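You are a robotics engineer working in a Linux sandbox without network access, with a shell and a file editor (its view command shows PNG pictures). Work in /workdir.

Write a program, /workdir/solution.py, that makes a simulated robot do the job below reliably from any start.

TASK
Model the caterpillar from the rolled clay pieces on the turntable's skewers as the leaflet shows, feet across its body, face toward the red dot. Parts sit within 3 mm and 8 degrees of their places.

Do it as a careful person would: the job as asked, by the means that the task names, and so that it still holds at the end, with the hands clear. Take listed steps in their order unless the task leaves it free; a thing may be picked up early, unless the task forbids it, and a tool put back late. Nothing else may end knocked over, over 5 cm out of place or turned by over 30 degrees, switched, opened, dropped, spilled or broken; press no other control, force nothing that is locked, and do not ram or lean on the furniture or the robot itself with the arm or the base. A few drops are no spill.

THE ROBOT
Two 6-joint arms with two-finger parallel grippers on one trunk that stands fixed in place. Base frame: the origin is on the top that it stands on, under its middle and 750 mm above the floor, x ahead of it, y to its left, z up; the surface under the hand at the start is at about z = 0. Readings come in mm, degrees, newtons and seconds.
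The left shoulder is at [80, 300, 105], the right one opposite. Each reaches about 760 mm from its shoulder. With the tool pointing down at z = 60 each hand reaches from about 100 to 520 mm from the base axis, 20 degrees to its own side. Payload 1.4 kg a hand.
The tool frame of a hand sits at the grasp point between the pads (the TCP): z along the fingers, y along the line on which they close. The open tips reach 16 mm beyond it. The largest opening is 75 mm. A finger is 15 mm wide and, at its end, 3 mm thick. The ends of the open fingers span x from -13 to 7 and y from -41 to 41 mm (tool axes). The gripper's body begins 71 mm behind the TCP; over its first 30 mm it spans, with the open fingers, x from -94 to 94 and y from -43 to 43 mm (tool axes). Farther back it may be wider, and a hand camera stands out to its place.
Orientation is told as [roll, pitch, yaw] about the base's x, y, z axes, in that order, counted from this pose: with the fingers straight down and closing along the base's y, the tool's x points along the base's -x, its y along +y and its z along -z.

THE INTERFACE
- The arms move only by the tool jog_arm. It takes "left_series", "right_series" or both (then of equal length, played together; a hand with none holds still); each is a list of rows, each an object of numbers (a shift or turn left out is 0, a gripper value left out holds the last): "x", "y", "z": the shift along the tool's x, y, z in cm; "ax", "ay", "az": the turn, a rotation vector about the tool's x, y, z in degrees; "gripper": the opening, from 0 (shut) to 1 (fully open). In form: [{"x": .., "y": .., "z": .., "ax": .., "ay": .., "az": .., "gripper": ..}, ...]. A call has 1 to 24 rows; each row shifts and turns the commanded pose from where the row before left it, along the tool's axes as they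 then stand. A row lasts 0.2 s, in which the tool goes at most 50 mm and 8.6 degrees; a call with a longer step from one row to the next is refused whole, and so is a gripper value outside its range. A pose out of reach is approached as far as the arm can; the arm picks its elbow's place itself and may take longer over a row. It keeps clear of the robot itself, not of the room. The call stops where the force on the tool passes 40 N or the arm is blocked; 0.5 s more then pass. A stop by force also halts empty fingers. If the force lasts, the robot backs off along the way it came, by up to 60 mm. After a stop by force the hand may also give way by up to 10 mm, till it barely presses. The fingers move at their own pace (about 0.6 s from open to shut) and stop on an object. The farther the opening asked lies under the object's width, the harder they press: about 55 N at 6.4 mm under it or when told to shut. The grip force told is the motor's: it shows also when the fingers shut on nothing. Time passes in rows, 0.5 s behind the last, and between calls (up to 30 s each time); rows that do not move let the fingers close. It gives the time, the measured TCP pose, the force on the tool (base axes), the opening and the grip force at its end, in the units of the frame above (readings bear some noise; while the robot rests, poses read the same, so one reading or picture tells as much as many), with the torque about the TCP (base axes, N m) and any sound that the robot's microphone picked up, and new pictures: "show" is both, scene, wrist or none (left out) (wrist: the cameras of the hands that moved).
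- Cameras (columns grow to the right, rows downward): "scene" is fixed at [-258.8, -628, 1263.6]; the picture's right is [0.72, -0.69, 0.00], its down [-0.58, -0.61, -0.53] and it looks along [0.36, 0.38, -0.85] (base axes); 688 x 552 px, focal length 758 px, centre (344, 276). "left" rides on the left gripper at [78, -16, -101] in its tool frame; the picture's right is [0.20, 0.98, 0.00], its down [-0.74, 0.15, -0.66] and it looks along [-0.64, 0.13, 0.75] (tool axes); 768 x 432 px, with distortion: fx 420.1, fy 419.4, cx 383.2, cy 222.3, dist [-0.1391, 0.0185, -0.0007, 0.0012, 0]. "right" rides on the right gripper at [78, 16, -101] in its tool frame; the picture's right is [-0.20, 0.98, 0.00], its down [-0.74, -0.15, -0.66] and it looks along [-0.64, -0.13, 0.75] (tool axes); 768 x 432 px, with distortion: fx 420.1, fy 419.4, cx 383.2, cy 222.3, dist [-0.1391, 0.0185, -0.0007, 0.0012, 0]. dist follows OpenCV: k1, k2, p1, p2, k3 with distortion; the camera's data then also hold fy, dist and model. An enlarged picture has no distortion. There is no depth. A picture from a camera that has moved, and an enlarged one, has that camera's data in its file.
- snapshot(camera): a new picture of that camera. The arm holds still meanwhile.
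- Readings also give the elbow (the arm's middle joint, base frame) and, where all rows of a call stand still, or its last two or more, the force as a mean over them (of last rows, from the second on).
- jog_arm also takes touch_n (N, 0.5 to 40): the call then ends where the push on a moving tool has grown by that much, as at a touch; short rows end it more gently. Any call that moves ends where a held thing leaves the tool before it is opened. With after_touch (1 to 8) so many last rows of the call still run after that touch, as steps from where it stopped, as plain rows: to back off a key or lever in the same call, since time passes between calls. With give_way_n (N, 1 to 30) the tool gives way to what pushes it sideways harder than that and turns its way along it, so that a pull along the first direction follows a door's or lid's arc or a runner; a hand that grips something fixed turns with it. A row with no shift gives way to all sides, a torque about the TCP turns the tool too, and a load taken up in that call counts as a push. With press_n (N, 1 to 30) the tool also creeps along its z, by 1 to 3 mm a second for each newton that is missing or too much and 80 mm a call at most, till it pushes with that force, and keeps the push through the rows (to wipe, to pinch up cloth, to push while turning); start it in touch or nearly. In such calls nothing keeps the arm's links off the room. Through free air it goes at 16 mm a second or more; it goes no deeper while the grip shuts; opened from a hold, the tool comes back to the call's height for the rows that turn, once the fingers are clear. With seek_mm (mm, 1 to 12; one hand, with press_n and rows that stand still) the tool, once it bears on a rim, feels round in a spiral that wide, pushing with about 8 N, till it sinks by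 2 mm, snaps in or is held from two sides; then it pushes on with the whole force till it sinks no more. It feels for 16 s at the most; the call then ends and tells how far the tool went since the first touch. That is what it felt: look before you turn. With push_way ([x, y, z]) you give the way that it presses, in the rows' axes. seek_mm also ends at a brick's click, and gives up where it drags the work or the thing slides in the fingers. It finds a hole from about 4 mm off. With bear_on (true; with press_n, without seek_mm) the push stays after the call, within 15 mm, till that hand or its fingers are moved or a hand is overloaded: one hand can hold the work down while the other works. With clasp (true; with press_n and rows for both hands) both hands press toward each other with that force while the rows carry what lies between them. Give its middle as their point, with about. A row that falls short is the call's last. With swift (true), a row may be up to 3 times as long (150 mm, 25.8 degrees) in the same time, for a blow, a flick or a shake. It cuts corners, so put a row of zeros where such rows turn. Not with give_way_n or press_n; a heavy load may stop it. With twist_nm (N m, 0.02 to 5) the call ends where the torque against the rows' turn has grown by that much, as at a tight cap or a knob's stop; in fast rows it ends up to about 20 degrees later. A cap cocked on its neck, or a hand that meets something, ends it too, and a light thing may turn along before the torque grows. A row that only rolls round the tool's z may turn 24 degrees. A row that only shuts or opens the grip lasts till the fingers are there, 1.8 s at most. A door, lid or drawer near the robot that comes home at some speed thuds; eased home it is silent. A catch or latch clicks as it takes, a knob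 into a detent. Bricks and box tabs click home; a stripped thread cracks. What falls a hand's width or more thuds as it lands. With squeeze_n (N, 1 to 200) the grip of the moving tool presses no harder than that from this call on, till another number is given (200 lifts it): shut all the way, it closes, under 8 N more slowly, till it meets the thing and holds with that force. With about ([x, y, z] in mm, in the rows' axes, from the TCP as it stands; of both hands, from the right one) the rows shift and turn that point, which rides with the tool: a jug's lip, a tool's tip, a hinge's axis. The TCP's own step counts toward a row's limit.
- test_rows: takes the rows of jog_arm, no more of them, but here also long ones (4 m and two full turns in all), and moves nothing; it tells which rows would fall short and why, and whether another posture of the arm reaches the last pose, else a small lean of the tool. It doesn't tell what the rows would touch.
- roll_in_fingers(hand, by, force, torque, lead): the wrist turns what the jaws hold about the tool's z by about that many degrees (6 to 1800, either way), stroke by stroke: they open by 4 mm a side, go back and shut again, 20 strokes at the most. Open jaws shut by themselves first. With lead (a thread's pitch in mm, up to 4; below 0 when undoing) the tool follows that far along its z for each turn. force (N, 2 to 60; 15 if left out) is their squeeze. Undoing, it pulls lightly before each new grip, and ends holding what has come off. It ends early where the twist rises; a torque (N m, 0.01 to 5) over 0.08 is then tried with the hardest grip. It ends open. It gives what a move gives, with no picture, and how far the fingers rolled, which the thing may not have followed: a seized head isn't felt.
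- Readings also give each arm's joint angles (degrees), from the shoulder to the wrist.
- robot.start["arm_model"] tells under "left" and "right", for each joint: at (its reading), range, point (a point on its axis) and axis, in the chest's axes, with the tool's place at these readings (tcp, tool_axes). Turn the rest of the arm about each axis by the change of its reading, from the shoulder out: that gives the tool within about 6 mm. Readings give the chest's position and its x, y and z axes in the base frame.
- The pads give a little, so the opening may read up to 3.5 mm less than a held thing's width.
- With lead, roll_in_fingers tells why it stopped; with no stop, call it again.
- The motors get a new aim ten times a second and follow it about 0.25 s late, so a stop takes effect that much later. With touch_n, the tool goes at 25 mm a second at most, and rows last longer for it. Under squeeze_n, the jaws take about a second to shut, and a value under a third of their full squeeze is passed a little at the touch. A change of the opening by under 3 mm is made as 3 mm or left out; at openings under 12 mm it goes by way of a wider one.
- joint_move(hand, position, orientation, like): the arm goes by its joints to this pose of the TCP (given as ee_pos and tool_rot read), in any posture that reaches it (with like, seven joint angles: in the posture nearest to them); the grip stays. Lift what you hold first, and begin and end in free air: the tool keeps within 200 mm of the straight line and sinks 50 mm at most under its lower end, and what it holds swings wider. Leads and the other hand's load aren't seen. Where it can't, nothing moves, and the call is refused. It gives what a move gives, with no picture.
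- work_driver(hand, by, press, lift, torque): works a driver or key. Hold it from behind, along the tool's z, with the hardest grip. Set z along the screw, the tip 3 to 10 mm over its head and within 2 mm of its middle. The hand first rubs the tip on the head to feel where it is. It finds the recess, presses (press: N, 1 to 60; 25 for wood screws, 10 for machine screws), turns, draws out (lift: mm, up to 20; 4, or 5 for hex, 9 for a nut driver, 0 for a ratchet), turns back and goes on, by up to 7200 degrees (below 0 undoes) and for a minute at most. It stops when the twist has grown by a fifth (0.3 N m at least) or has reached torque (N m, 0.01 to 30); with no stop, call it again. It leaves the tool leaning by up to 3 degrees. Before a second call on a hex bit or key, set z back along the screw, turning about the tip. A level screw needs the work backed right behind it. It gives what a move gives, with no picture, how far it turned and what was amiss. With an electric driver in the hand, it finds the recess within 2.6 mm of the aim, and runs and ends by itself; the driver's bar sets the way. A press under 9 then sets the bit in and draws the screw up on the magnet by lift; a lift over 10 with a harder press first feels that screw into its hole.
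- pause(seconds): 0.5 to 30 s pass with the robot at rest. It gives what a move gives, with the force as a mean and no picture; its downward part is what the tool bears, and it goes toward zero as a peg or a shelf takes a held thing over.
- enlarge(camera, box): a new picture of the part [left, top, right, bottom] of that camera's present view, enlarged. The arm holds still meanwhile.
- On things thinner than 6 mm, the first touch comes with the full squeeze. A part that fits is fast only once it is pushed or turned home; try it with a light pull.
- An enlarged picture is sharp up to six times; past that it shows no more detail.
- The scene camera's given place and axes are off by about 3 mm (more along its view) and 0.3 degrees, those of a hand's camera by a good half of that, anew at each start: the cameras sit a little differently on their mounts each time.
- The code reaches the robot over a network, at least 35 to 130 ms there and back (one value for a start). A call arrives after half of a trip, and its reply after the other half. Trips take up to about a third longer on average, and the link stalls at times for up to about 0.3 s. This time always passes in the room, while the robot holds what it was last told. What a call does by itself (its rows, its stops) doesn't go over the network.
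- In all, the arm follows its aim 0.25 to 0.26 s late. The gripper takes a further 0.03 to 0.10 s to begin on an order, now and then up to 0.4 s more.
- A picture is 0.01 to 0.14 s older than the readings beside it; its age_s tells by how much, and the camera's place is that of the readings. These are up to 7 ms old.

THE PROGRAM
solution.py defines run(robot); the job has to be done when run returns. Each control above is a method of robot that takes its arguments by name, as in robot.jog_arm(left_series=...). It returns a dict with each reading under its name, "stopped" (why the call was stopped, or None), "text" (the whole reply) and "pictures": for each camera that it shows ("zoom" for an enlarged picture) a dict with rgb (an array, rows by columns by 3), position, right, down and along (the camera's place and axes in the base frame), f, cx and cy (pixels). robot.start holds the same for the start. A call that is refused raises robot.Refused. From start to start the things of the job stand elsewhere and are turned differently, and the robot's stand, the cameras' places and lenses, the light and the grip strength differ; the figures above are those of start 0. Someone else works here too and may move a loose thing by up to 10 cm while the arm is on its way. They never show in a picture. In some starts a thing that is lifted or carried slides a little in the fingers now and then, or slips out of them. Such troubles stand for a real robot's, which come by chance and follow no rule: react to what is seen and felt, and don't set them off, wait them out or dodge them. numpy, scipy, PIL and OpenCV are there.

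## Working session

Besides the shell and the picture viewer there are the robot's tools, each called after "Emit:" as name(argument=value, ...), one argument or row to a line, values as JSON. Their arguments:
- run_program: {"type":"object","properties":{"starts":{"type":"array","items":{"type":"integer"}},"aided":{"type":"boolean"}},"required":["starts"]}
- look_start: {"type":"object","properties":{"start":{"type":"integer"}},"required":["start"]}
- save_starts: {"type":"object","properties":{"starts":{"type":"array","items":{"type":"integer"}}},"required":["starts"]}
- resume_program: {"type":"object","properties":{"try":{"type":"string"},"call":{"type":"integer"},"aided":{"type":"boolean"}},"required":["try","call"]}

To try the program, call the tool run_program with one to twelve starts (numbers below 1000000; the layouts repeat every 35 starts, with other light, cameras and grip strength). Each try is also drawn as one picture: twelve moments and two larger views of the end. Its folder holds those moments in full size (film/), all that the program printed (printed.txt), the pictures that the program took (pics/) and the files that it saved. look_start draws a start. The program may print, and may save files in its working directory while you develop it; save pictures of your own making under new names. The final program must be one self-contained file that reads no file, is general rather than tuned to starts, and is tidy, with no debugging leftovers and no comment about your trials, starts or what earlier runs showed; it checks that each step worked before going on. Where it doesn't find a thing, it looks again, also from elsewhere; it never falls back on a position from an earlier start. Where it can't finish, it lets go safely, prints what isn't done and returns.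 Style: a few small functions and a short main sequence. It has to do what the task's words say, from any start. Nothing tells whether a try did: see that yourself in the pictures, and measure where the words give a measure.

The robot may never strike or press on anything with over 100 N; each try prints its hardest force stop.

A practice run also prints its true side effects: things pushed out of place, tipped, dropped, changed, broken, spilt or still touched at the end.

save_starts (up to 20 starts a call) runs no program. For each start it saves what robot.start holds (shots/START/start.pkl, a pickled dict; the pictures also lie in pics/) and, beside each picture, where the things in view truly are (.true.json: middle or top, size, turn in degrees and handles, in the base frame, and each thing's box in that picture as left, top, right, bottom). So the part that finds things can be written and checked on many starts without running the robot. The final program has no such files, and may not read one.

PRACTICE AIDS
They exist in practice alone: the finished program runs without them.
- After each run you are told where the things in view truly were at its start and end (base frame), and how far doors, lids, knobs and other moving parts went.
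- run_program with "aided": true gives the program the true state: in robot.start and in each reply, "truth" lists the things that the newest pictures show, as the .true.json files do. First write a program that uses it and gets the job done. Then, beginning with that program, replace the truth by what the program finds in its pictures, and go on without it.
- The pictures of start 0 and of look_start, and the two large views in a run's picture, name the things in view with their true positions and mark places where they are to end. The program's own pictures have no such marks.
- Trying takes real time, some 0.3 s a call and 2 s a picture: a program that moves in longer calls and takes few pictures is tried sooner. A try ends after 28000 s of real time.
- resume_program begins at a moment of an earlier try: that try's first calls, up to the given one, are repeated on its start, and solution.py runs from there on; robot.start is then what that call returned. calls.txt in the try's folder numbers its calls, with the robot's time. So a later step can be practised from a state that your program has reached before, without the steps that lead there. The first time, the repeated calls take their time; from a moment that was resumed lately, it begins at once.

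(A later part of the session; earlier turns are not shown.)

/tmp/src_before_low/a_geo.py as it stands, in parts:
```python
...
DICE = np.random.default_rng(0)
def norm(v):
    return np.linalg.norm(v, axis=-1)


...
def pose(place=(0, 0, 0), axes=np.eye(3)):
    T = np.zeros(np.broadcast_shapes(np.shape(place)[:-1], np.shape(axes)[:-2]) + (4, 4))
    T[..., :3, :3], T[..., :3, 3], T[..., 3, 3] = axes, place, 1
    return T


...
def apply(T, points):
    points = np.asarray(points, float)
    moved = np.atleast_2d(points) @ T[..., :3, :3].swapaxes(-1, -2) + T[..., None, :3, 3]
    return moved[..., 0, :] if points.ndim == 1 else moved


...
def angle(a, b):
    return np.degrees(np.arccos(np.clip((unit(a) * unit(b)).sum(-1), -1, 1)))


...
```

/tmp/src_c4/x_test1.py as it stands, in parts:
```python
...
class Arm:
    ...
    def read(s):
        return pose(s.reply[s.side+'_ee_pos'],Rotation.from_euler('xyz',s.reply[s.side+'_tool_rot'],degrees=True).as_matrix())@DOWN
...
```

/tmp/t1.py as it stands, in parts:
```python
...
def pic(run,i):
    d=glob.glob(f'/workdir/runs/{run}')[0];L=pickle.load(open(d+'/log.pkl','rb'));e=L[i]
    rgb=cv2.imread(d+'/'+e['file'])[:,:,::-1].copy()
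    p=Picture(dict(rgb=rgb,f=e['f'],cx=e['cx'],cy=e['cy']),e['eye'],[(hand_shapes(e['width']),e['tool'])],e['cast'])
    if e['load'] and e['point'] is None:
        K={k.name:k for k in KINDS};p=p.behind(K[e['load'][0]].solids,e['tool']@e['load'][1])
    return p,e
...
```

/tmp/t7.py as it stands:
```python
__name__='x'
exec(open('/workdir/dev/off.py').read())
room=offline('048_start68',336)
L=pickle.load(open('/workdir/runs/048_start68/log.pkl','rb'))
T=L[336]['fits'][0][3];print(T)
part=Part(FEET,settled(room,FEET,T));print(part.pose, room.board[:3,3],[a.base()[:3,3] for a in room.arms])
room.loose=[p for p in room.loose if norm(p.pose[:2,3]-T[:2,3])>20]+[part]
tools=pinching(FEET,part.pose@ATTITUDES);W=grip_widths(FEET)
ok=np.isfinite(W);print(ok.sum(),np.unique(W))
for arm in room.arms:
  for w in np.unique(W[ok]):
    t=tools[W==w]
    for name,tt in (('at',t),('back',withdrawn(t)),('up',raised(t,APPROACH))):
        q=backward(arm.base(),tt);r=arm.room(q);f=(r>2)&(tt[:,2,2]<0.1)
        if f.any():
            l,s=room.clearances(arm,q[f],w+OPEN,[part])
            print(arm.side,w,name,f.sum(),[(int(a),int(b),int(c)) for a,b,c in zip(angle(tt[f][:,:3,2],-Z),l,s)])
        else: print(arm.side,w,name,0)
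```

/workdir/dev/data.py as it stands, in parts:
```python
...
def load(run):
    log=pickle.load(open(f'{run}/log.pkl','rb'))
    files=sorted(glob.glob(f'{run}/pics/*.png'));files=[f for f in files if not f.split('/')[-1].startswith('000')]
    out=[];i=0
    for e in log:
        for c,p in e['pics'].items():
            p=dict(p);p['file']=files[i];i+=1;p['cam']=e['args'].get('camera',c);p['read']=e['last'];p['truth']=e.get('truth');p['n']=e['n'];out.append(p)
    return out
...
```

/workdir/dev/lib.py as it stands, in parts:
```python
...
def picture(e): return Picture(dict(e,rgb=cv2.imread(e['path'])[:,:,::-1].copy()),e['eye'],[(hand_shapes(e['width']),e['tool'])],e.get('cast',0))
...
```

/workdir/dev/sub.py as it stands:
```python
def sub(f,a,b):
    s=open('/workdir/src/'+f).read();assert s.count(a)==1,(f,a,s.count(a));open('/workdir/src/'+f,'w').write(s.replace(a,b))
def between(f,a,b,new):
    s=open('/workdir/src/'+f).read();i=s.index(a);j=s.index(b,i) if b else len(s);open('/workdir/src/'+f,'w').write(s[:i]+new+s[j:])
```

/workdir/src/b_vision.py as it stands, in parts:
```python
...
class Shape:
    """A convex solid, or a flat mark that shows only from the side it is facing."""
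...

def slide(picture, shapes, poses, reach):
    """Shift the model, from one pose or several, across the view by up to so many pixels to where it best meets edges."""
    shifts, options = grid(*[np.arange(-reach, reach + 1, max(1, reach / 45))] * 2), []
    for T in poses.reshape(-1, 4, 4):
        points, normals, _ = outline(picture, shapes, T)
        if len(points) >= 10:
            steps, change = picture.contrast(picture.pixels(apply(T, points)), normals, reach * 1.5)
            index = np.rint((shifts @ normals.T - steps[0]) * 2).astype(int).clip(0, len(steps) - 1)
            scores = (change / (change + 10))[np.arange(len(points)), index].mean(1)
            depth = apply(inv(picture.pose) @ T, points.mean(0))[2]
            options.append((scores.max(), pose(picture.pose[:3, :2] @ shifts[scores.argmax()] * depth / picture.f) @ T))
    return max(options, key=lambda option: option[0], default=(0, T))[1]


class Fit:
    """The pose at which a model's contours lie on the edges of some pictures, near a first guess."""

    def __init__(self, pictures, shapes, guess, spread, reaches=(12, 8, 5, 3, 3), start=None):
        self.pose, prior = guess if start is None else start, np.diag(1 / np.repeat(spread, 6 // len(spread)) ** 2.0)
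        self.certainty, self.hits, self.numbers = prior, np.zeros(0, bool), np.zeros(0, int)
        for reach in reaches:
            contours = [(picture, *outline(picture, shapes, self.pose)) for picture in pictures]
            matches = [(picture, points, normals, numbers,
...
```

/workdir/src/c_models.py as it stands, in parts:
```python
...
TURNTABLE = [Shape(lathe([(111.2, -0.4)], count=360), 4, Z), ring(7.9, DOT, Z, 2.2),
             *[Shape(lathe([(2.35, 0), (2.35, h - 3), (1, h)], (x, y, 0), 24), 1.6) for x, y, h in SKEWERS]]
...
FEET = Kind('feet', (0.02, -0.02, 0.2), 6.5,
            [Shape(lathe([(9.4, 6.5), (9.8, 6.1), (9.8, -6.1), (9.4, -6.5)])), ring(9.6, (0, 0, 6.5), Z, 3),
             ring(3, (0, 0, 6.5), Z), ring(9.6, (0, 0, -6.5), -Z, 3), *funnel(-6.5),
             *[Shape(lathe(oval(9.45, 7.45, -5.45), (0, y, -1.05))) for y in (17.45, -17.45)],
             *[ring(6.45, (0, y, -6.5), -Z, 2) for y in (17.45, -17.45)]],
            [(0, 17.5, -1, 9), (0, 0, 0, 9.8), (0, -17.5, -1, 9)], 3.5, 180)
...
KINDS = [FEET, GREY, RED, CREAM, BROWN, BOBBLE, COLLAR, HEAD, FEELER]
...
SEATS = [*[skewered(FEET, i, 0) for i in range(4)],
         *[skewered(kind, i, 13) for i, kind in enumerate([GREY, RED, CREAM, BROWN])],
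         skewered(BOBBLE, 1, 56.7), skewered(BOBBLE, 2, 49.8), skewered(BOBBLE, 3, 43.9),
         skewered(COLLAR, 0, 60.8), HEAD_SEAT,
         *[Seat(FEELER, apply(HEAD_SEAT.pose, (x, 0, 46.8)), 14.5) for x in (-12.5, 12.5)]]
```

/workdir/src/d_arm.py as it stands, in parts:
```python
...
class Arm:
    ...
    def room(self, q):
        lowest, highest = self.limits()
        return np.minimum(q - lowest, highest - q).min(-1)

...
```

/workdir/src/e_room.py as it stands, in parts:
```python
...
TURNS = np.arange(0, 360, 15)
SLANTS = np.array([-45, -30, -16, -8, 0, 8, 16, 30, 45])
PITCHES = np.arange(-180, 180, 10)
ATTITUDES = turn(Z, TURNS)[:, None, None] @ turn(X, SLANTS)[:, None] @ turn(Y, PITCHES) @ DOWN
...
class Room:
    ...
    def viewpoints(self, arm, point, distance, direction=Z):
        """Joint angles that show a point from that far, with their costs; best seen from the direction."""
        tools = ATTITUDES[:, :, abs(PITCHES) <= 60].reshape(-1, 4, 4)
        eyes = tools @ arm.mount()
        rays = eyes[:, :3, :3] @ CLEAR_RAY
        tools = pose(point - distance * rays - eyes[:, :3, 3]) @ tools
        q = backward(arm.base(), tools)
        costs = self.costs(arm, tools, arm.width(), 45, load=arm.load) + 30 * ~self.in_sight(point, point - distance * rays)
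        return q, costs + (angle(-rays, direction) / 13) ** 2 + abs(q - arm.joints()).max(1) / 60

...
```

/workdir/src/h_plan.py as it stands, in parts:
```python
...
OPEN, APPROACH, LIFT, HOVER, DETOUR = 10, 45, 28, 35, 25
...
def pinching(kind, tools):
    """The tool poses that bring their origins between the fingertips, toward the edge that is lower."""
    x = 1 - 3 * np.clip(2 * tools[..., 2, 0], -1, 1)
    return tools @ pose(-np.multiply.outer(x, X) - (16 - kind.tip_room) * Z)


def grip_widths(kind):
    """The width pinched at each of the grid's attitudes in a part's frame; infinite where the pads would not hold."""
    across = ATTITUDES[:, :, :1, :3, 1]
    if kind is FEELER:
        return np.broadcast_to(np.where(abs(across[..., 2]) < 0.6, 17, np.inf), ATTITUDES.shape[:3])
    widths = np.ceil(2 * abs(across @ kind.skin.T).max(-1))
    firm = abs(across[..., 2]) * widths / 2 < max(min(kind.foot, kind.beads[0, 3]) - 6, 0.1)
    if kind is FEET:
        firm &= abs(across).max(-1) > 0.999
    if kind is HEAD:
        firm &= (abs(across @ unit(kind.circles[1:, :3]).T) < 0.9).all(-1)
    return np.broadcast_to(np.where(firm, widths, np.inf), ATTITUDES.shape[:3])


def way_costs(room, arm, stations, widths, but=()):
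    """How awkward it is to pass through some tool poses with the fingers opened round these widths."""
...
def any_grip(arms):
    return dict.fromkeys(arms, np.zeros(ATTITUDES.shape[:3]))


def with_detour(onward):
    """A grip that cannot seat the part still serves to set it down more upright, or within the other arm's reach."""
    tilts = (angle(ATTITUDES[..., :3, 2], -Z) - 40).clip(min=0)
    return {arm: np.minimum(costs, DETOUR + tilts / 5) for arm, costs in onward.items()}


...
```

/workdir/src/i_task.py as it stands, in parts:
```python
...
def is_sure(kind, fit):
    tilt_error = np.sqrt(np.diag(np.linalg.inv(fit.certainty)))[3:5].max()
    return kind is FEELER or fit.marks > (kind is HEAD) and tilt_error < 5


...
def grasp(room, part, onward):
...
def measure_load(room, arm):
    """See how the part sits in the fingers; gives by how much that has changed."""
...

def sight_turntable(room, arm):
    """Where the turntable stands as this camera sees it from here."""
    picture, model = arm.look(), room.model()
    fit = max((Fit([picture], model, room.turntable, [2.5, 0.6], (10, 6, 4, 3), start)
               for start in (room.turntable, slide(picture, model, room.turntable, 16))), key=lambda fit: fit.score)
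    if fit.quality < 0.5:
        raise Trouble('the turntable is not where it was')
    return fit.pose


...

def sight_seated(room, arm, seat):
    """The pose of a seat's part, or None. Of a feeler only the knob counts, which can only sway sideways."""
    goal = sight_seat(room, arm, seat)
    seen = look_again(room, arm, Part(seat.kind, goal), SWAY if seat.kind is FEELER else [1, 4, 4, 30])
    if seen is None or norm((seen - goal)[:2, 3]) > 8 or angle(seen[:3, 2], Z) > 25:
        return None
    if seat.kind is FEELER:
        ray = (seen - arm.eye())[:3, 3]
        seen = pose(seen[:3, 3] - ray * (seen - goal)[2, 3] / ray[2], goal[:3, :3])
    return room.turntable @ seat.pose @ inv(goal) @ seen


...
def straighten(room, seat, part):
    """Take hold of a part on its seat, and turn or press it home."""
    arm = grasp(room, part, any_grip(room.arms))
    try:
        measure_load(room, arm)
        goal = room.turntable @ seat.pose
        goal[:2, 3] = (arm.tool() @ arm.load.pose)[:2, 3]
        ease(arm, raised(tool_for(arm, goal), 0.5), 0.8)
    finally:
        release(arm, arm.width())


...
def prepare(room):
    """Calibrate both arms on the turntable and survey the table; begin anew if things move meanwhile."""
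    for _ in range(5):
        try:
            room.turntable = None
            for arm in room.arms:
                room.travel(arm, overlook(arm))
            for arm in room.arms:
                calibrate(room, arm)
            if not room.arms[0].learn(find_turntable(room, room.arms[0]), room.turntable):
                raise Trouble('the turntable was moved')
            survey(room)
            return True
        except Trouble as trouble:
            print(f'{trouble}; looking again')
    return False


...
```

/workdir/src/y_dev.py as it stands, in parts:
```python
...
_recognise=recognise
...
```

```bash
cd /workdir && grep -v "straight\|sight_turn" runs/048_start68/dev.txt | sed -n 1,110p | cut -c1-230 | sed -n '4,60p;72,100p' | grep -v "inspect\|sight_seat\|survey"; python3 -c "
import json,glob
for f in glob.glob('/workdir/shots/33/pics/*scene*.true.json'):
    for t in json.load(open(f)) if isinstance(json.load(open(f)),list) else json.load(open(f))['things']: print(t['name'],t['centre'],t.get('tilt'))
"
```

```text
[79 t154 v31]    examine feet q0.93 m2 at [194.4 149.4  18.5] tilt 0 moved [-1.6  1.4  2. ] 82.5 true [205.0, 163.0, 17.0] 0 -84.0
[80 t160 v31] best_grasp feet 12.9 right pitch -40 slant -0 20.0
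[82 t164 v32]    approach feet q0.98 m2 at [195.6 149.9  20. ] tilt 0 moved [1.2 0.6 3.5] 0.3 true [205.0, 163.0, 17.0] 0 -84.0
[90 t174 v33]    measure_load feet q1.00 m0 at [195.  148.9  39.6] tilt 1 moved [-0.5  0.  -0.3] 0.4 true [204.0, 162.0, 36.0] 1 -84.0
[90 t174 v33] best_seating pitch -40 slant -1 2.0
[90 t174 v33] best_seating pitch -40 slant -1 2.0
[90 t174 v33] low_way 0.5s clear 17 z [ 52  66  66  66  78 114 150 192]
[92 t178 v34]    measure_load feet q0.97 m0 at [357.9  -6.8 183.1] tilt 1 moved [-0.1 -0.  -0. ] 0.2 true [364.0, 7.0, 182.0] 1 -90.0
[96 t181 v36]    measure_load feet q0.97 m0 at [360.  -12.7 154.5] tilt 0 moved [ 0.1 -0.  -0. ] 0.0 true [365.0, 1.0, 154.0] 0 -90.0
[104 t188 v37]    measure_load feet q0.97 m0 at [359.9 -10.6 137.6] tilt 0 moved [-0.   0.   0.1] 0.4 true [367.0, 1.0, 137.0] 1 -90.0
[112 t199 v37] put_on feet DONE cpu 31 rss 309
[117 t214 v39] best_grasp feet 1.0 left pitch 39 slant -0 20.0
[121 t227 v40]    approach feet q0.80 m1 at [356.1 -11.7  51.9] tilt 0 moved [-3.  -0.6 -1.6] 1.5 true [366.0, 1.0, 53.0] 0 -60.0
[128 t235 v41]    measure_load feet q0.87 m2 at [357.6 -10.5  51.9] tilt 0 moved [1.8 0.6 0. ] 0.6 true [367.0, 1.0, 53.0] 0 -61.0
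[160 t303 v54] best_grasp feet 2.1 left pitch 29 slant -0 20.0
[163 t315 v55]    approach feet q0.86 m0 at [356.2 -11.7  52.2] tilt 0 moved [-2.8 -0.8 -0.4] 0.5 true [367.0, 1.0, 53.0] 0 -61.0
[170 t322 v56]    measure_load feet q0.85 m2 at [357.8  -9.5  52. ] tilt 1 moved [ 2.2  1.  -0.2] 0.6 true [367.0, 2.0, 53.0] 0 -61.0
[202 t386 v69] best_grasp feet 1.6 left pitch 30 slant 0 20.0
[205 t398 v70]    approach feet q0.85 m1 at [356.8 -11.   52.1] tilt 0 moved [-2.1 -0.6 -0.7] 0.3 true [367.0, 2.0, 53.0] 0 -61.0
[211 t405 v71]    measure_load feet q0.79 m0 at [357.6  -9.4  51.9] tilt 1 moved [ 1.3  0.6 -0.2] 0.3 true [367.0, 2.0, 53.0] 0 -61.0
[242 t462 v84] best_grasp feet 0.5 right pitch -40 slant 0 20.0
[244 t467 v85]    approach feet q0.89 m2 at [359.9  -8.5  53. ] tilt 0 moved [ 0.5  1.9 -1.3] 0.6 true [367.0, 2.0, 53.0] 0 -61.0
[252 t476 v86]    measure_load feet q0.88 m0 at [360.2  -9.4  53.1] tilt 1 moved [-0.2 -0.1  0.1] 0.6 true [367.0, 2.0, 53.0] 0 -60.0
[262 t495 v90]    examine feet q0.92 m2 at [210.6 317.8  16.6] tilt 1 moved [-1.4 -4.2  0.1] 5.3 true [227.0, 335.0, 17.0] 0 -6.0
[262 t495 v90] best_grasp feet 16.8 left pitch -30 slant -0 20.0
[264 t500 v91]    approach feet q0.93 m2 at [210.6 321.3  16.7] tilt 1 moved [0.  3.5 0.2] 0.8 true [227.0, 335.0, 17.0] 0 -6.0
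[269 t506 v92]    measure_load feet q0.91 m1 at [208.3 321.7  41.3] tilt 1 moved [-0.   0.9 -0.3] 0.5 true [225.0, 335.0, 42.0] 0 -6.0
[269 t506 v92] best_seating pitch -31 slant -0 18.0
[269 t506 v92] best_seating pitch -31 slant -0 18.0
[269 t506 v92] low_way 0.6s clear 18 z [ 53  65  66  66  66  66  90 102 114 156]
[271 t512 v93]    measure_load feet q0.93 m1 at [370.4 -59.4 158. ] tilt 1 moved [ 0.2 -0.  -0.1] 0.1 true [378.0, -48.0, 157.0] 1 -90.0
[278 t518 v95]    measure_load feet q0.93 m1 at [368.3 -60.5 128.1] tilt 1 moved [ 0. -0. -0.] 0.1 true [376.0, -48.0, 127.0] 1 -91.0
[282 t521 v96]    measure_load feet q0.93 m1 at [369.1 -61.3 112.3] tilt 0 moved [ 0.1 -0.  -0. ] 0.1 true [376.0, -49.0, 111.0] 0 -91.0
[289 t530 v96] put_on feet DONE cpu 99 rss 313
[298 t541 v102]    examine feet q0.78 m1 at [403.7 337.4  12.1] tilt 21 moved [-0.3 -2.6  5.6] 33.0 true [422.0, 350.0, 14.0] 22 24.0
[298 t541 v102] best_grasp feet 25.0 left pitch -2 slant 11 20.0
[300 t545 v103]    approach feet q0.86 m1 at [403.4 338.2  14.2] tilt 21 moved [-0.3  0.8  0.7] 1.3 true [422.0, 350.0, 14.0] 22 24.0
[305 t552 v104]    measure_load feet q0.83 m1 at [403.1 337.5  39.1] tilt 22 moved [-0.1  0.1 -0.2] 0.5 true [421.0, 350.0, 41.0] 22 24.0
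[305 t552 v104] best_seating none
[305 t552 v104] best_rest [223.1  73.1  29.7] pitch -20 slant 0 tilt 2
[346 t618 v112] put_on feet DONE cpu 117 rss 313
[357 t641 v118]    examine feet q0.30 m0 at [165.8 318.   16.3] tilt 4 moved [3.8 2.  9.8] 14.8 true [179.0, 335.0, 10.0] 90 103.0
[385 t689 v131]    examine feet q0.25 m0 at [164.3 318.2   9.5] tilt 104 moved [2.3 0.2 3. ] 104.3 true [179.0, 335.0, 10.0] 90 103.0
[387 t696 v132] search done
[390 t700 v134]    examine feet q0.29 m0 at [380.2 -88.7  49.3] tilt 8 moved [-3.8 -4.7 -3.2] 8.1 true [371.0, -94.0, 53.0] 0 -91.0
[392 t705 v135] search done
[395 t716 v136] search done
[398 t720 v138]    examine feet q0.19 m0 at [376.5 -89.   55.3] tilt 92 moved [-7.5 -5.   2.8] 91.6 true [371.0, -94.0, 53.0] 0 -91.0
[402 t736 v139] search done
[404 t741 v140] search done
[407 t744 v142]    examine feet q0.18 m0 at [376.5 -85.8  63.9] tilt 73 moved [-9.5 -3.8 11.4] 73.4 true [371.0, -94.0, 53.0] 0 -91.0
[409 t749 v143] search done
[411 t753 v144] search done
[414 t757 v146]    examine feet q0.24 m0 at [390.5 -89.2  56.2] tilt 86 moved [ 4.5 -5.2  3.7] 86.5 true [371.0, -94.0, 53.0] 0 -91.0
[417 t768 v147] search done
[420 t773 v149]    examine feet q0.22 m0 at [376.3 -87.9  56.6] tilt 80 moved [-9.7 -1.9  4.1] 79.6 true [371.0, -94.0, 53.0] 0 -91.0
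[422 t778 v150] search done
[425 t782 v152]    examine feet q0.29 m0 at [349.9 -89.1  51.6] tilt 8 moved [ 3.9 -7.1 -0.9] 9.2 true [371.0, -94.0, 53.0] 0 -91.0
[427 t787 v153] search done
[430 t790 v155]    examine feet q0.27 m0 at [386.  -78.2  50.3] tilt 7 moved [-2.   5.8 -2.2] 6.9 true [371.0, -94.0, 53.0] 0 -91.0
[432 t795 v156] search done
[435 t799 v158]    examine feet q0.27 m0 at [351.9 -77.1  50.3] tilt 7 moved [ 3.9  4.9 -2.2] 7.2 true [371.0, -94.0, 53.0] 0 -91.0
[437 t802 v159] search done
[439 t807 v160] search done
modelling turntable [370.0, -56.0, 74.0] 0
pair of clay feet [179.0, 335.0, 10.0] 90
grey clay ball [327.0, 342.0, 34.0] 0
pair of clay feet [205.0, 163.0, 17.0] 0
red clay ball [453.0, 133.0, 32.0] 0
yellow clay bobble [278.0, -265.0, 19.0] 0
pair of clay feet [227.0, 335.0, 17.0] 0
cream clay ball [509.0, 264.0, 29.0] 0
yellow clay bobble [297.0, -437.0, 19.0] 0
pair of clay feet [422.0, 350.0, 14.0] 22
brown clay ball [380.0, 164.0, 25.0] 0
yellow clay bobble [215.0, -434.0, 19.0] 0
blue clay collar [368.0, -211.0, 16.0] 0
green clay head [192.0, -295.0, 35.0] 0
red clay feeler [447.0, -292.0, 16.0] 81
red clay feeler [431.0, -396.0, 16.0] 81
```

```bash
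cd /workdir && python3 - <<'E'
exec(open('dev/sub.py').read())
sub('e_room.py',"SLANTS = np.array([-45, -30, -16, -8, 0, 8, 16, 30, 45])","SLANTS = np.array([-45, -30, -16, -8, 0, 8, 16, 30, 45, 90])")
sub('h_plan.py',"""        firm &= abs(across).max(-1) > 0.999
""","""        firm = abs(across).max(-1) > 0.999
""")
E
./mk.sh; cat >> /tmp/t7.py <<'E'
E
sed -i 's/print(arm.side,w,name,f.sum(),\[/print(arm.side,w,name,f.sum(),sorted(set([/; s/zip(angle(tt\[f\]\[:,:3,2\],-Z),l,s)\])/zip(angle(tt[f][:,:3,2],-Z),l,s)]),key=lambda r:-min(r[1:]))[:6])/' /tmp/t7.py; python3 /tmp/t7.py | tail -n 20
```

```text
1752 solution.py
 [  0.    0.    0.    1. ]] [340.8 -67.7  -0. ] [array([ 51.2, 280.1, 104.4]), array([  51.4, -316. ,  103.5])]
1008 [14. 20. 54. inf]
left 14.0 at 300 [(13, 3, 94), (23, 3, 93), (18, 3, 94), (11, 3, 98), (31, 3, 102), (36, 3, 103)]
left 14.0 back 252 [(11, 40, 121), (16, 39, 121), (6, 38, 121), (21, 35, 122), (1, 34, 120), (3, 32, 120)]
left 14.0 up 276 [(21, 40, 121), (16, 39, 121), (11, 37, 121), (6, 35, 121), (1, 34, 121), (26, 34, 121)]
left 20.0 at 28 [(88, -112, 92), (88, -112, 113), (88, -112, 79), (88, -112, 76), (88, -112, 118), (88, -112, 130)]
left 20.0 back 20 [(88, -111, 63), (88, -111, 157), (88, -111, 160), (88, -111, 114), (88, -111, 144), (88, -111, 92)]
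left 20.0 up 20 [(88, -67, 112), (88, -67, 115), (88, -67, 124), (88, -67, 93), (88, -67, 114), (88, -67, 77)]
left 54.0 at 11 [(30, -3, 6), (40, -6, -14), (20, -16, 29), (50, -19, -22), (10, -26, 39), (1, -50, 50)]
left 54.0 back 9 [(30, 9, 18), (20, 0, 46), (40, 17, -2), (10, -12, 55), (1, -30, 77), (39, -47, 143)]
left 54.0 up 9 [(40, 4, 22), (30, -3, 40), (20, -9, 49), (10, -16, 61), (1, -30, 77), (9, -43, 95)]
right 14.0 at 132 [(43, 2, 0), (48, -8, 0), (53, -21, 2), (58, -27, 4), (63, -37, 8), (68, -50, 12)]
right 14.0 back 132 [(48, 21, 21), (43, 27, 15), (53, 5, 28), (58, -11, 31), (63, -27, 35), (68, -33, 39)]
right 14.0 up 120 [(53, 23, 13), (48, 36, 11), (58, 10, 16), (63, -2, 20), (68, -15, 22), (73, -27, 25)]
right 20.0 at 25 [(88, -33, 9), (88, -33, -8), (88, -35, -28), (88, -37, 19), (88, -40, -23), (88, -40, -4)]
right 20.0 back 26 [(88, -32, 21), (88, -32, 10), (88, -32, 19), (88, -33, 27), (88, -34, 5), (88, -36, -4)]
right 20.0 up 26 [(88, 3, 19), (88, 2, 22), (89, 1, 4), (88, -1, 3), (88, -1, 27), (89, -2, 2)]
right 54.0 at 1 [(89, -99, -88)]
right 54.0 back 0
right 54.0 up 1 [(89, -54, -93)]
```

```bash
cd /workdir && python3 - <<'E'
exec(open('dev/sub.py').read())
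sub('e_room.py',"tools = ATTITUDES[:, :, abs(PITCHES) <= 60].reshape(-1, 4, 4)","tools = ATTITUDES[:, SLANTS < 90][:, :, abs(PITCHES) <= 60].reshape(-1, 4, 4)")
sub('h_plan.py',"""    tilts = (angle(ATTITUDES[..., :3, 2], -Z) - 40).clip(min=0)
    return {arm: np.minimum(costs, DETOUR + tilts / 5) for arm, costs in onward.items()}""",
"""    detours = DETOUR + (angle(ATTITUDES[..., :3, 2], -Z) - 40).clip(min=0) / 5 + 50 * (SLANTS[:, None] == 90)
    return {arm: np.minimum(costs, detours) for arm, costs in onward.items()}""")
E
./mk.sh; cat /tmp/t1.py | head -20; cat > /tmp/t8.py <<'E'
__name__='x'
exec(open('/tmp/t1.py').read())
import sys
src=open('/workdir/src/b_vision.py').read();s=src[src.index('def slide'):src.index('class Fit')]
run='048_start68'
L=pickle.load(open(f'/workdir/runs/{run}/log.pkl','rb'));I=[]
for i,e in enumerate(L):
    if e['tag']!='examine' or not e['fits']: continue
    name,guess,spread,T,q,m=e['fits'][0]
    if name=='feet' and norm(guess[:2,3]-[161,317])<15: I.append(i)
for c in sys.argv[1:]:
    exec(s.replace('change + 10',f'change + {c}'));out=[]
    for i in I[:45]:
        name,guess,spread,T,q,m=L[i]['fits'][0];p,_=pic(run,i);f=_recognise(p,FEET,guess,spread)
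        out.append((f.quality>0.55 and norm(f.pose[:3,3]-[161,316,10])<6,is_sure(FEET,f)))
    print(c,np.sum(out,0),''.join('-+'[int(o[0])] for o in out),flush=True)
E
(python3 /tmp/t8.py 10 4 > /tmp/o1 & python3 /tmp/t8.py 2 '3*picture.grain' > /tmp/o2; wait); cat /tmp/o1 /tmp/o2
```

```text
1752 solution.py
exec(open('/workdir/dev/off.py').read())
import glob
def pic(run,i):
    d=glob.glob(f'/workdir/runs/{run}')[0];L=pickle.load(open(d+'/log.pkl','rb'));e=L[i]
    rgb=cv2.imread(d+'/'+e['file'])[:,:,::-1].copy()
    p=Picture(dict(rgb=rgb,f=e['f'],cx=e['cx'],cy=e['cy']),e['eye'],[(hand_shapes(e['width']),e['tool'])],e['cast'])
    if e['load'] and e['point'] is None:
        K={k.name:k for k in KINDS};p=p.behind(K[e['load'][0]].solids,e['tool']@e['load'][1])
    return p,e
def draw(p,shapes,T,img,col):
    pts,_,_=outline(p,shapes,T)
    for u in p.pixels(apply(T,pts)): cv2.circle(img,tuple((u*16).astype(int)),14,col,-1,cv2.LINE_AA,4)
if __name__=='__main__':
  out=[]
  for run,i in (('038_start51',52),('038_start55',54)):
    p,e=pic(run,i)
    fit=Fit([p],TURNTABLE,e['turntable'],[2.5,.6],(10,6,4,3))
    print(fit.quality,fit.hits.sum(),len(fit.hits),untwist(inv(e['turntable'])@fit.pose),[ (fit.hits[fit.numbers==k].sum(),(fit.numbers==k).sum()) for k in range(6)])
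    img=p.rgb.copy();draw(p,TURNTABLE,e['turntable'],img,(255,0,0));draw(p,TURNTABLE,fit.pose,img,(0,160,0));out.append(cv2.resize(img[:220],None,fx=2,fy=2))
  cv2.imwrite('/workdir/viz/m.png',np.vstack(out)[:,:,::-1])
10 [19  4] ++-+++--++------+++-+-++--++---++-------+---+
4 [28  4] ++-+++--++--+++++++-+-+++-+++-+++------++--++
2 [31  5] ++-+++-+++---++++++++-+++-+++-++++--+--++--++
3*picture.grain [31  6] ++-++--+++--+++++++++-+++-+++-++++--+--++--++
```

```bash
cd /workdir && cat > /tmp/t9.py <<'E'
__name__='x'
exec(open('/tmp/t1.py').read())
import sys
src=open('/workdir/src/b_vision.py').read();s=src[src.index('def slide'):src.index('class Fit')]
K={k.name:k for k in KINDS};res=[];tt=[]
for run in sys.argv[1:]:
  L=pickle.load(open(f'/workdir/runs/{run}/log.pkl','rb'))
  for i,e in enumerate(L[:260]):
    if e['tag'] in('sight_turntable','calibrate') and i%2==0:
        p,_=pic(run,i);model=TURNTABLE+[Shape(apply(q.pose,sh.points),2.5) for q in SEATS[:e['built']] for sh in q.kind.solids];r=[]
        for c in ('10','3*picture.grain'):
            exec(s.replace('change + 10',f'change + {c}'))
            if e['tag']=='calibrate': f=max((Fit([p],model,slide(p,TURNTABLE,e['turntable'],reach),[20,6]) for reach in (15,45)),key=lambda f:f.score)
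            else: f=Fit([p],model,e['turntable'],[2.5,.6],(10,6,4,3),slide(p,model,e['turntable'],16))
            r.append(f.quality)
        tt.append(r)
        if abs(r[0]-r[1])>0.08: print(run,i,e['tag'],np.round(r,2).tolist())
    if e['tag'] not in('examine','approach','sight_seated') or not e['fits'] or i%2: continue
    name,guess,spread,T,q,m=e['fits'][0];p,_=pic(run,i);r=[]
    for c in ('10','3*picture.grain'):
        exec(s.replace('change + 10',f'change + {c}'));DICE=np.random.default_rng(i);f=_recognise(p,K[name],guess,spread);r.append(f.quality)
    res.append(r)
    if abs(r[0]-r[1])>0.08: print(run,i,e['tag'],name,np.round(r,2).tolist())
print(len(res),np.mean(res,0).round(3).tolist(),len(tt),np.mean(tt,0).round(3).tolist())
E
(python3 /tmp/t9.py 048_start58 048_start60 047_start48 > /tmp/o1 & python3 /tmp/t9.py 048_start63 048_start65 047_start46 > /tmp/o2; wait); cat /tmp/o1 /tmp/o2
```

```text
90 [0.893, 0.893] 85 [0.892, 0.892]
118 [0.908, 0.908] 82 [0.908, 0.908]
```

```bash
cd /workdir && grep -n "TROUBLE" runs/04[78]*/dev.txt | grep -v "start68.*\(put_on\|best_grasp\)" | grep "straighten" | cut -c1-250; sed -n '18,34p' runs/048_start68/dev.txt | cut -c1-200
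```

```text
runs/048_start64/dev.txt:88:[252 t381 v77] straighten TROUBLE OutOfReach the right arm cannot reach there ['straighten', 'ease', 'straight', 'straight']
runs/048_start64/dev.txt:89:[252 t381 v77] verify TROUBLE OutOfReach the right arm cannot reach there ['verify', 'straighten', 'ease', 'straight', 'straight']
runs/048_start67/dev.txt:34:[129 t213 v41] straighten TROUBLE Trouble the feet has slipped ['straighten', 'measure_load']
runs/048_start67/dev.txt:35:[129 t213 v41] verify TROUBLE Trouble the feet has slipped ['verify', 'straighten', 'measure_load']
runs/048_start68/dev.txt:35:[130 t238 v41] straighten TROUBLE OutOfReach the left arm cannot reach there ['straighten', 'ease', 'straight', 'straight']
runs/048_start68/dev.txt:36:[130 t238 v41] verify TROUBLE OutOfReach the left arm cannot reach there ['verify', 'straighten', 'ease', 'straight', 'straight']
runs/048_start68/dev.txt:47:[172 t325 v56] straighten TROUBLE OutOfReach the left arm cannot reach there ['straighten', 'ease', 'straight', 'straight']
runs/048_start68/dev.txt:48:[172 t325 v56] verify TROUBLE OutOfReach the left arm cannot reach there ['verify', 'straighten', 'ease', 'straight', 'straight']
runs/048_start68/dev.txt:59:[213 t407 v71] straighten TROUBLE OutOfReach the left arm cannot reach there ['straighten', 'ease', 'straight', 'straight']
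runs/048_start68/dev.txt:60:[213 t407 v71] verify TROUBLE OutOfReach the left arm cannot reach there ['verify', 'straighten', 'ease', 'straight', 'straight']
[103 t188 v36]       straight 1.5 1 err [-0.6  1.3 -0.5] 0.1deg F [-1.1 -1.3 -1. ] 19.2
[104 t188 v37]    measure_load feet q0.97 m0 at [359.9 -10.6 137.6] tilt 0 moved [-0.   0.   0.1] 0.4 true [367.0, 1.0, 137.0] 1 -90.0
[105 t190 v37]       straight 2 1 err [ 0.9  0.1 -0. ] 0.4deg F [ 0.4  1.8 -0.4] 19.2
[107 t192 v37]       straight 2 2 err [0.  0.5 0.2] 0.6deg F [0.4 0.6 0.3] 19.2
[108 t194 v37]       straight 2 1 err [ 0.5 -0.1  1.1] 0.7deg F [0.5 0.3 1. ] 19.2
[109 t195 v37]       straight 2 1 err [-0.6  1.5  0.7] 0.1deg F [-0.2  0.3  0.5] 19.2
[110 t196 v37]       straight 2 1 err [ 0.5  0.  -0.3] 0.2deg F [0.1 0.7 0.5] 19.2
[112 t199 v37] put_on feet DONE cpu 31 rss 309
[114 t203 v38] sight_turntable [0.4 1.  0.1 0.6 0.1 0.5]
[115 t203 v39]    sight_seated feet q0.84 m1 at [359.6 -11.5  53.6] tilt 1 moved [ 1.5 -0.9  1. ] 29.1 true [366.0, 1.0, 53.0] 0 -60.0
[115 t203 v39] inspect feet False [ 0.9  1.5  0.9 -1.2 -0.  29. ] 
[117 t214 v39] best_grasp feet 1.0 left pitch 39 slant -0 20.0
[121 t227 v40]    approach feet q0.80 m1 at [356.1 -11.7  51.9] tilt 0 moved [-3.  -0.6 -1.6] 1.5 true [366.0, 1.0, 53.0] 0 -60.0
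[123 t230 v40]       straight 2 2 err [ 0.1  0.2 -1.1] 0.5deg F [ 0.2 -0.5  0.6] 30.0
[126 t233 v40]       straight 1 3 err [-0.5 -0.9  1.7] 0.6deg F [-1.8  0.1  2.8] 30.0
[128 t235 v41]    measure_load feet q0.87 m2 at [357.6 -10.5  51.9] tilt 0 moved [1.8 0.6 0. ] 0.6 true [367.0, 1.0, 53.0] 0 -61.0
[128 t235 v41]       straight 0.8 0 err [ 0.9 -3.7 -1.1] 29.5deg F [-0.3  0.7  0.7] 19.2
```

```bash
cd /workdir && python3 - <<'E'
exec(open('dev/sub.py').read())
sub('b_vision.py',"scores = (change / (change + 10))[np.arange","scores = (change / (change + 3 * picture.grain))[np.arange")
between('i_task.py','''    arm = grasp(room, part, any_grip(room.arms))
    try:''','''        goal[:2, 3] = (arm''','''    goal, widths = room.turntable @ seat.pose, grip_widths(seat.kind)
    tools = goal @ pinching(seat.kind, ATTITUDES)
    arm = grasp(room, part, {arm: way_costs(room, arm, [tools], widths, [part]).clip(max=DETOUR) for arm in room.arms})
    try:
        measure_load(room, arm)
''')
E
./mk.sh; grep -n -A14 "^def straighten" src/i_task.py
```

```text
1753 solution.py
240:def straighten(room, seat, part):
241-    """Take hold of a part on its seat, and turn or press it home."""
242-    goal, widths = room.turntable @ seat.pose, grip_widths(seat.kind)
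243-    tools = goal @ pinching(seat.kind, ATTITUDES)
244-    arm = grasp(room, part, {arm: way_costs(room, arm, [tools], widths, [part]).clip(max=DETOUR) for arm in room.arms})
245-    try:
246-        measure_load(room, arm)
247-        goal[:2, 3] = (arm.tool() @ arm.load.pose)[:2, 3]
248-        ease(arm, raised(tool_for(arm, goal), 0.5), 0.8)
249-    finally:
250-        release(arm, arm.width())
251-
252-
253-def nudge(room, seat, part):
254-    """Push a leaning feeler a little past the vertical, which brings its tip to the middle of the hole. It is not
```

Emit:
run_program(
  starts=[103,72,77,82,85,89],
  aided=true,
)

```text
start 103: the program ran to its end; ended at 1848 s after 1401 calls; force stops 0; side effects: none; picture: runs/049_start103/film.png
truly, at the start (base frame, mm): modelling turntable middle [370.0, -56.0, 74.0], turned -91.0 degrees; pair of clay feet middle [179.0, 335.0, 10.0], turned 103.0 degrees; grey clay ball middle [327.0, 342.0, 34.0], turned -99.0 degrees; pair of clay feet middle [205.0, 163.0, 17.0], turned -84.0 degrees; red clay ball middle [453.0, 133.0, 32.0], turned -91.0 degrees; yellow clay bobble middle [278.0, -265.0, 19.0], turned -113.0 degrees; pair of clay feet middle [227.0, 335.0, 17.0], turned -6.0 degrees; cream clay ball middle [509.0, 264.0, 29.0], turned -48.0 degrees; yellow clay bobble middle [297.0, -437.0, 19.0], turned -169.0 degrees; pair of clay feet middle [422.0, 350.0, 14.0], turned 24.0 degrees; brown clay ball middle [380.0, 164.0, 25.0], turned -67.0 degrees; yellow clay bobble middle [215.0, -434.0, 19.0], turned -28.0 degrees; blue clay collar middle [368.0, -211.0, 16.0], turned -56.0 degrees; green clay head middle [192.0, -295.0, 35.0], turned 60.0 degrees; red clay feeler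 middle [447.0, -292.0, 16.0], turned 42.0 degrees; red clay feeler middle [431.0, -396.0, 16.0], turned -145.0 degrees
truly, at the end (base frame, mm): modelling turntable middle [370.0, -56.0, 74.0], turned -91.0 degrees; pair of clay feet middle [376.0, -49.0, 53.0], turned -90.0 degrees; grey clay ball middle [366.0, 2.0, 83.0], turned 94.0 degrees; pair of clay feet middle [371.0, -93.0, 53.0], turned -91.0 degrees; red clay ball middle [376.0, -48.0, 81.0], turned -126.0 degrees; yellow clay bobble middle [361.0, -131.0, 99.0], turned 113.0 degrees; pair of clay feet middle [367.0, 1.0, 53.0], turned -91.0 degrees; cream clay ball middle [371.0, -93.0, 78.0], turned 166.0 degrees; yellow clay bobble middle [376.0, -49.0, 112.0], turned -30.0 degrees; pair of clay feet middle [360.0, -131.0, 53.0], turned -91.0 degrees; brown clay ball middle [360.0, -131.0, 74.0], turned 31.0 degrees; yellow clay bobble middle [371.0, -93.0, 105.0], turned -27.0 degrees; blue clay collar middle [366.0, 1.0, 112.0], turned -117.0 degrees; green clay head middle [367.0, 1.0, 143.0], turned -92.0 degrees; red clay feeler middle [368.0, 13.0, 174.0], turned -18.0 degrees; red clay feeler middle [368.0, -11.0, 174.0], turned -163.0 degrees
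The caterpillar is done.
built 15 t 1848.3 calls 1378 pics 461

start 72: the program ran to its end; ended at 1715 s after 1212 calls; force stops 0; side effects: none; picture: runs/049_start72/film.png
truly, at the start (base frame, mm): modelling turntable middle [326.0, -106.0, 74.0], turned -90.0 degrees; pair of clay feet middle [117.0, 39.0, 7.0], turned 154.0 degrees; grey clay ball middle [156.0, 133.0, 34.0], turned 179.0 degrees; pair of clay feet middle [281.0, 396.0, 7.0], turned -16.0 degrees; red clay ball middle [414.0, 205.0, 32.0], turned 4.0 degrees; yellow clay bobble middle [112.0, -196.0, 9.0], turned 151.0 degrees; cream clay ball middle [371.0, 120.0, 29.0], turned -38.0 degrees; yellow clay bobble middle [399.0, -449.0, 19.0], turned -104.0 degrees; pair of clay feet middle [204.0, 126.0, 17.0], turned 37.0 degrees; brown clay ball middle [331.0, 385.0, 17.0], turned -20.0 degrees; blue clay collar middle [316.0, -243.0, 16.0], turned -156.0 degrees; green clay head middle [293.0, -483.0, 35.0], turned 97.0 degrees; red clay feeler middle [274.0, -361.0, 16.0], turned 120.0 degrees; red clay feeler middle [201.0, -306.0, 16.0], turned 112.0 degrees; caterpillar ware board middle [306.0, -106.0, 12.0], turned -90.0 degrees; caterpillar leaflet middle [570.0, -120.0, 133.0], turned -90.0 degrees
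truly, at the end (base frame, mm): modelling turntable middle [326.0, -106.0, 74.0], turned -90.0 degrees; pair of clay feet middle [317.0, -181.0, 53.0], turned -93.0 degrees; grey clay ball middle [322.0, -49.0, 83.0], turned 174.0 degrees; pair of clay feet middle [328.0, -143.0, 53.0], turned -90.0 degrees; red clay ball middle [331.0, -98.0, 81.0], turned 10.0 degrees; yellow clay bobble middle [331.0, -98.0, 112.0], turned -130.0 degrees; pair of clay feet middle [331.0, -98.0, 53.0], turned 86.0 degrees; cream clay ball middle [328.0, -143.0, 78.0], turned 70.0 degrees; yellow clay bobble middle [328.0, -143.0, 105.0], turned -120.0 degrees; pair of clay feet middle [322.0, -48.0, 53.0], turned -91.0 degrees; brown clay ball middle [317.0, -181.0, 74.0], turned 78.0 degrees; yellow clay bobble middle [318.0, -181.0, 99.0], turned 34.0 degrees; blue clay collar middle [321.0, -48.0, 112.0], turned 143.0 degrees; green clay head middle [321.0, -48.0, 143.0], turned -90.0 degrees; red clay feeler middle [320.0, -35.0, 174.0], turned 18.0 degrees; red clay feeler middle [320.0, -59.0, 174.0], turned 13.0 degrees
the feet does not lie as it did; looking again
The caterpillar is done.
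built 15 t 1715.0 calls 1182 pics 393

start 77: the program ran to its end; ended at 1579 s after 1103 calls; force stops 0; side effects: none; picture: runs/049_start77/film.png
truly, at the start (base frame, mm): modelling turntable middle [376.0, -56.0, 74.0], turned -90.0 degrees; pair of clay feet middle [319.0, 293.0, 17.0], turned -43.0 degrees; pair of clay feet middle [421.0, 298.0, 17.0], turned 122.0 degrees; red clay ball middle [294.0, 161.0, 32.0], turned 175.0 degrees; yellow clay bobble middle [182.0, -217.0, 9.0], turned 141.0 degrees; pair of clay feet middle [199.0, 135.0, 17.0], turned -7.0 degrees; cream clay ball middle [553.0, 257.0, 19.0], turned 76.0 degrees; yellow clay bobble middle [377.0, -354.0, 19.0], turned 121.0 degrees; pair of clay feet middle [255.0, 335.0, 17.0], turned 31.0 degrees; brown clay ball middle [463.0, 172.0, 25.0], turned 176.0 degrees; yellow clay bobble middle [300.0, -476.0, 9.0], turned 90.0 degrees; blue clay collar middle [299.0, -398.0, 16.0], turned -1.0 degrees; green clay head middle [435.0, -310.0, 35.0], turned -73.0 degrees; red clay feeler middle [254.0, -270.0, 16.0], turned -142.0 degrees; red clay feeler middle [186.0, -169.0, 6.0], turned -9.0 degrees; caterpillar ware board middle [356.0, -56.0, 12.0], turned -90.0 degrees
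truly, at the end (base frame, mm): modelling turntable middle [376.0, -56.0, 74.0], turned -90.0 degrees; pair of clay feet middle [372.0, 2.0, 53.0], turned -94.0 degrees; grey clay ball middle [372.0, 3.0, 83.0], turned 156.0 degrees; pair of clay feet middle [378.0, -93.0, 53.0], turned 90.0 degrees; red clay ball middle [382.0, -48.0, 81.0], turned 146.0 degrees; yellow clay bobble middle [382.0, -48.0, 112.0], turned -140.0 degrees; pair of clay feet middle [382.0, -48.0, 53.0], turned 87.0 degrees; cream clay ball middle [378.0, -93.0, 78.0], turned 18.0 degrees; yellow clay bobble middle [367.0, -130.0, 99.0], turned -87.0 degrees; pair of clay feet middle [368.0, -131.0, 53.0], turned 90.0 degrees; brown clay ball middle [367.0, -131.0, 74.0], turned -147.0 degrees; yellow clay bobble middle [378.0, -93.0, 105.0], turned -84.0 degrees; blue clay collar middle [372.0, 2.0, 112.0], turned 114.0 degrees; green clay head middle [372.0, 3.0, 143.0], turned -90.0 degrees; red clay feeler middle [371.0, -9.0, 174.0], turned -74.0 degrees; red clay feeler middle [372.0, 14.0, 174.0], turned 18.0 degrees
the right arm stopped: stopped in row 4 (right hand): the held thing left the tool; the commanded pose is now the measured one; looking again
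The caterpillar is done.
built 15 t 1579.1 calls 1082 pics 343

start 82: the program ran to its end; ended at 1764 s after 1401 calls; force stops 0; side effects: none; picture: runs/049_start82/film.png
truly, at the start (base frame, mm): modelling turntable middle [367.0, 58.0, 74.0], turned -89.0 degrees; pair of clay feet middle [193.0, 150.0, 17.0], turned -70.0 degrees; grey clay ball middle [559.0, 311.0, 24.0], turned 109.0 degrees; pair of clay feet middle [92.0, 141.0, 7.0], turned -81.0 degrees; red clay ball middle [397.0, 331.0, 32.0], turned -83.0 degrees; yellow clay bobble middle [333.0, -261.0, 19.0], turned -36.0 degrees; pair of clay feet middle [324.0, 346.0, 17.0], turned -87.0 degrees; cream clay ball middle [487.0, 413.0, 29.0], turned 104.0 degrees; yellow clay bobble middle [320.0, -158.0, 19.0], turned -34.0 degrees; pair of clay feet middle [307.0, 258.0, 17.0], turned -17.0 degrees; brown clay ball middle [323.0, 427.0, 25.0], turned 146.0 degrees; yellow clay bobble middle [264.0, -327.0, 19.0], turned -34.0 degrees; blue clay collar middle [372.0, -118.0, 16.0], turned -93.0 degrees; green clay head middle [464.0, -246.0, 35.0], turned 42.0 degrees; red clay feeler middle [347.0, -346.0, 11.0], turned -100.0 degrees; red clay feeler middle [219.0, -242.0, 16.0], turned -57.0 degrees
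truly, at the end (base frame, mm): modelling turntable middle [367.0, 58.0, 74.0], turned -89.0 degrees; grey clay ball middle [361.0, 116.0, 83.0], turned 54.0 degrees; pair of clay feet middle [361.0, -17.0, 53.0], turned -92.0 degrees; red clay ball middle [373.0, 66.0, 81.0], turned -120.0 degrees; pair of clay feet middle [362.0, 117.0, 53.0], turned -88.0 degrees; cream clay ball middle [369.0, 22.0, 78.0], turned 75.0 degrees; yellow clay bobble middle [360.0, -16.0, 99.0], turned -121.0 degrees; pair of clay feet middle [372.0, 66.0, 53.0], turned -89.0 degrees; brown clay ball middle [361.0, -16.0, 74.0], turned 89.0 degrees; yellow clay bobble middle [372.0, 66.0, 112.0], turned -91.0 degrees; blue clay collar middle [361.0, 117.0, 112.0], turned -138.0 degrees; green clay head middle [362.0, 117.0, 143.0], turned -87.0 degrees; red clay feeler middle [362.0, 129.0, 174.0], turned -125.0 degrees; red clay feeler middle [363.0, 104.0, 174.0], turned -138.0 degrees; caterpillar ware board middle [347.0, 58.0, 12.0], turned -89.0 degrees; caterpillar leaflet middle [620.0, 30.0, 133.0], turned -90.0 degrees
The caterpillar is done.
built 15 t 1764.1 calls 1374 pics 453

start 85: the program ran to its end; ended at 1381 s after 970 calls; force stops 0; side effects: none; picture: runs/049_start85/film.png
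truly, at the start (base frame, mm): modelling turntable middle [376.0, -156.0, 74.0], turned -90.0 degrees; pair of clay feet middle [182.0, -50.0, 13.0], turned 84.0 degrees; grey clay ball middle [224.0, 187.0, 34.0], turned 175.0 degrees; pair of clay feet middle [210.0, -181.0, 17.0], turned -88.0 degrees; red clay ball middle [420.0, 228.0, 32.0], turned -148.0 degrees; yellow clay bobble middle [372.0, -391.0, 19.0], turned -73.0 degrees; pair of clay feet middle [272.0, 270.0, 7.0], turned -43.0 degrees; cream clay ball middle [548.0, 151.0, 19.0], turned 62.0 degrees; yellow clay bobble middle [162.0, -396.0, 9.0], turned 79.0 degrees; pair of clay feet middle [188.0, 107.0, 11.0], turned -4.0 degrees; brown clay ball middle [369.0, 107.0, 25.0], turned 150.0 degrees; yellow clay bobble middle [439.0, -429.0, 19.0], turned -116.0 degrees; blue clay collar middle [208.0, -93.0, 16.0], turned -52.0 degrees; green clay head middle [224.0, -435.0, 35.0], turned -90.0 degrees; red clay feeler middle [319.0, -402.0, 16.0], turned -80.0 degrees; red clay feeler middle [294.0, -378.0, 16.0], turned -23.0 degrees
truly, at the end (base frame, mm): modelling turntable middle [376.0, -156.0, 74.0], turned -90.0 degrees; pair of clay feet middle [382.0, -148.0, 53.0], turned -90.0 degrees; grey clay ball middle [372.0, -98.0, 83.0], turned 118.0 degrees; pair of clay feet middle [372.0, -98.0, 53.0], turned -90.0 degrees; red clay ball middle [382.0, -148.0, 81.0], turned -110.0 degrees; yellow clay bobble middle [367.0, -231.0, 99.0], turned 165.0 degrees; pair of clay feet middle [378.0, -193.0, 53.0], turned 90.0 degrees; cream clay ball middle [378.0, -193.0, 78.0], turned -44.0 degrees; yellow clay bobble middle [382.0, -148.0, 112.0], turned -16.0 degrees; pair of clay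 feet middle [368.0, -230.0, 53.0], turned -89.0 degrees; brown clay ball middle [368.0, -231.0, 74.0], turned 131.0 degrees; yellow clay bobble middle [378.0, -193.0, 105.0], turned -59.0 degrees; blue clay collar middle [372.0, -98.0, 112.0], turned -14.0 degrees; green clay head middle [372.0, -98.0, 143.0], turned -91.0 degrees; red clay feeler middle [373.0, -87.0, 174.0], turned 0.0 degrees; red clay feeler middle [371.0, -110.0, 174.0], turned 0.0 degrees
the fingers missed the feet; looking again
The caterpillar is done.
built 15 t 1381.0 calls 946 pics 311

start 89: the program ran to its end; ended at 1873 s after 1317 calls; force stops 0; side effects: none; picture: runs/049_start89/film.png
truly, at the start (base frame, mm): modelling turntable middle [371.0, -15.0, 74.0], turned -90.0 degrees; pair of clay feet middle [350.0, 208.0, 17.0], turned -125.0 degrees; grey clay ball middle [250.0, 414.0, 24.0], turned -155.0 degrees; pair of clay feet middle [357.0, 394.0, 13.0], turned -43.0 degrees; red clay ball middle [439.0, 306.0, 32.0], turned -11.0 degrees; yellow clay bobble middle [427.0, -227.0, 19.0], turned 9.0 degrees; pair of clay feet middle [640.0, 230.0, 7.0], turned 70.0 degrees; cream clay ball middle [283.0, 295.0, 29.0], turned 106.0 degrees; yellow clay bobble middle [195.0, -289.0, 19.0], turned -46.0 degrees; pair of clay feet middle [188.0, 401.0, 12.0], turned -151.0 degrees; brown clay ball middle [436.0, 362.0, 25.0], turned -2.0 degrees; yellow clay bobble middle [158.0, -239.0, 9.0], turned -94.0 degrees; blue clay collar middle [416.0, -172.0, 16.0], turned -85.0 degrees; green clay head middle [480.0, -310.0, 35.0], turned -112.0 degrees; red clay feeler middle [405.0, -367.0, 16.0], turned 73.0 degrees; red clay feeler middle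 [410.0, -324.0, 16.0], turned -92.0 degrees
truly, at the end (base frame, mm): modelling turntable middle [371.0, -15.0, 74.0], turned -90.0 degrees; pair of clay feet middle [367.0, 42.0, 53.0], turned -90.0 degrees; grey clay ball middle [367.0, 43.0, 83.0], turned -73.0 degrees; pair of clay feet middle [377.0, -7.0, 53.0], turned -90.0 degrees; red clay ball middle [377.0, -7.0, 81.0], turned -20.0 degrees; yellow clay bobble middle [377.0, -8.0, 112.0], turned 38.0 degrees; pair of clay feet middle [363.0, -91.0, 53.0], turned 90.0 degrees; cream clay ball middle [373.0, -52.0, 78.0], turned 97.0 degrees; yellow clay bobble middle [362.0, -90.0, 99.0], turned 164.0 degrees; pair of clay feet middle [373.0, -52.0, 53.0], turned 92.0 degrees; brown clay ball middle [362.0, -90.0, 74.0], turned 172.0 degrees; yellow clay bobble middle [372.0, -52.0, 105.0], turned 67.0 degrees; blue clay collar middle [367.0, 43.0, 112.0], turned -121.0 degrees; green clay head middle [367.0, 43.0, 143.0], turned -90.0 degrees; red clay feeler middle [368.0, 29.0, 174.0], turned -162.0 degrees; red clay feeler middle [368.0, 55.0, 174.0], turned -148.0 degrees
the fingers missed the feet; looking again
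The caterpillar is done.
built 15 t 1872.8 calls 1294 pics 429
```

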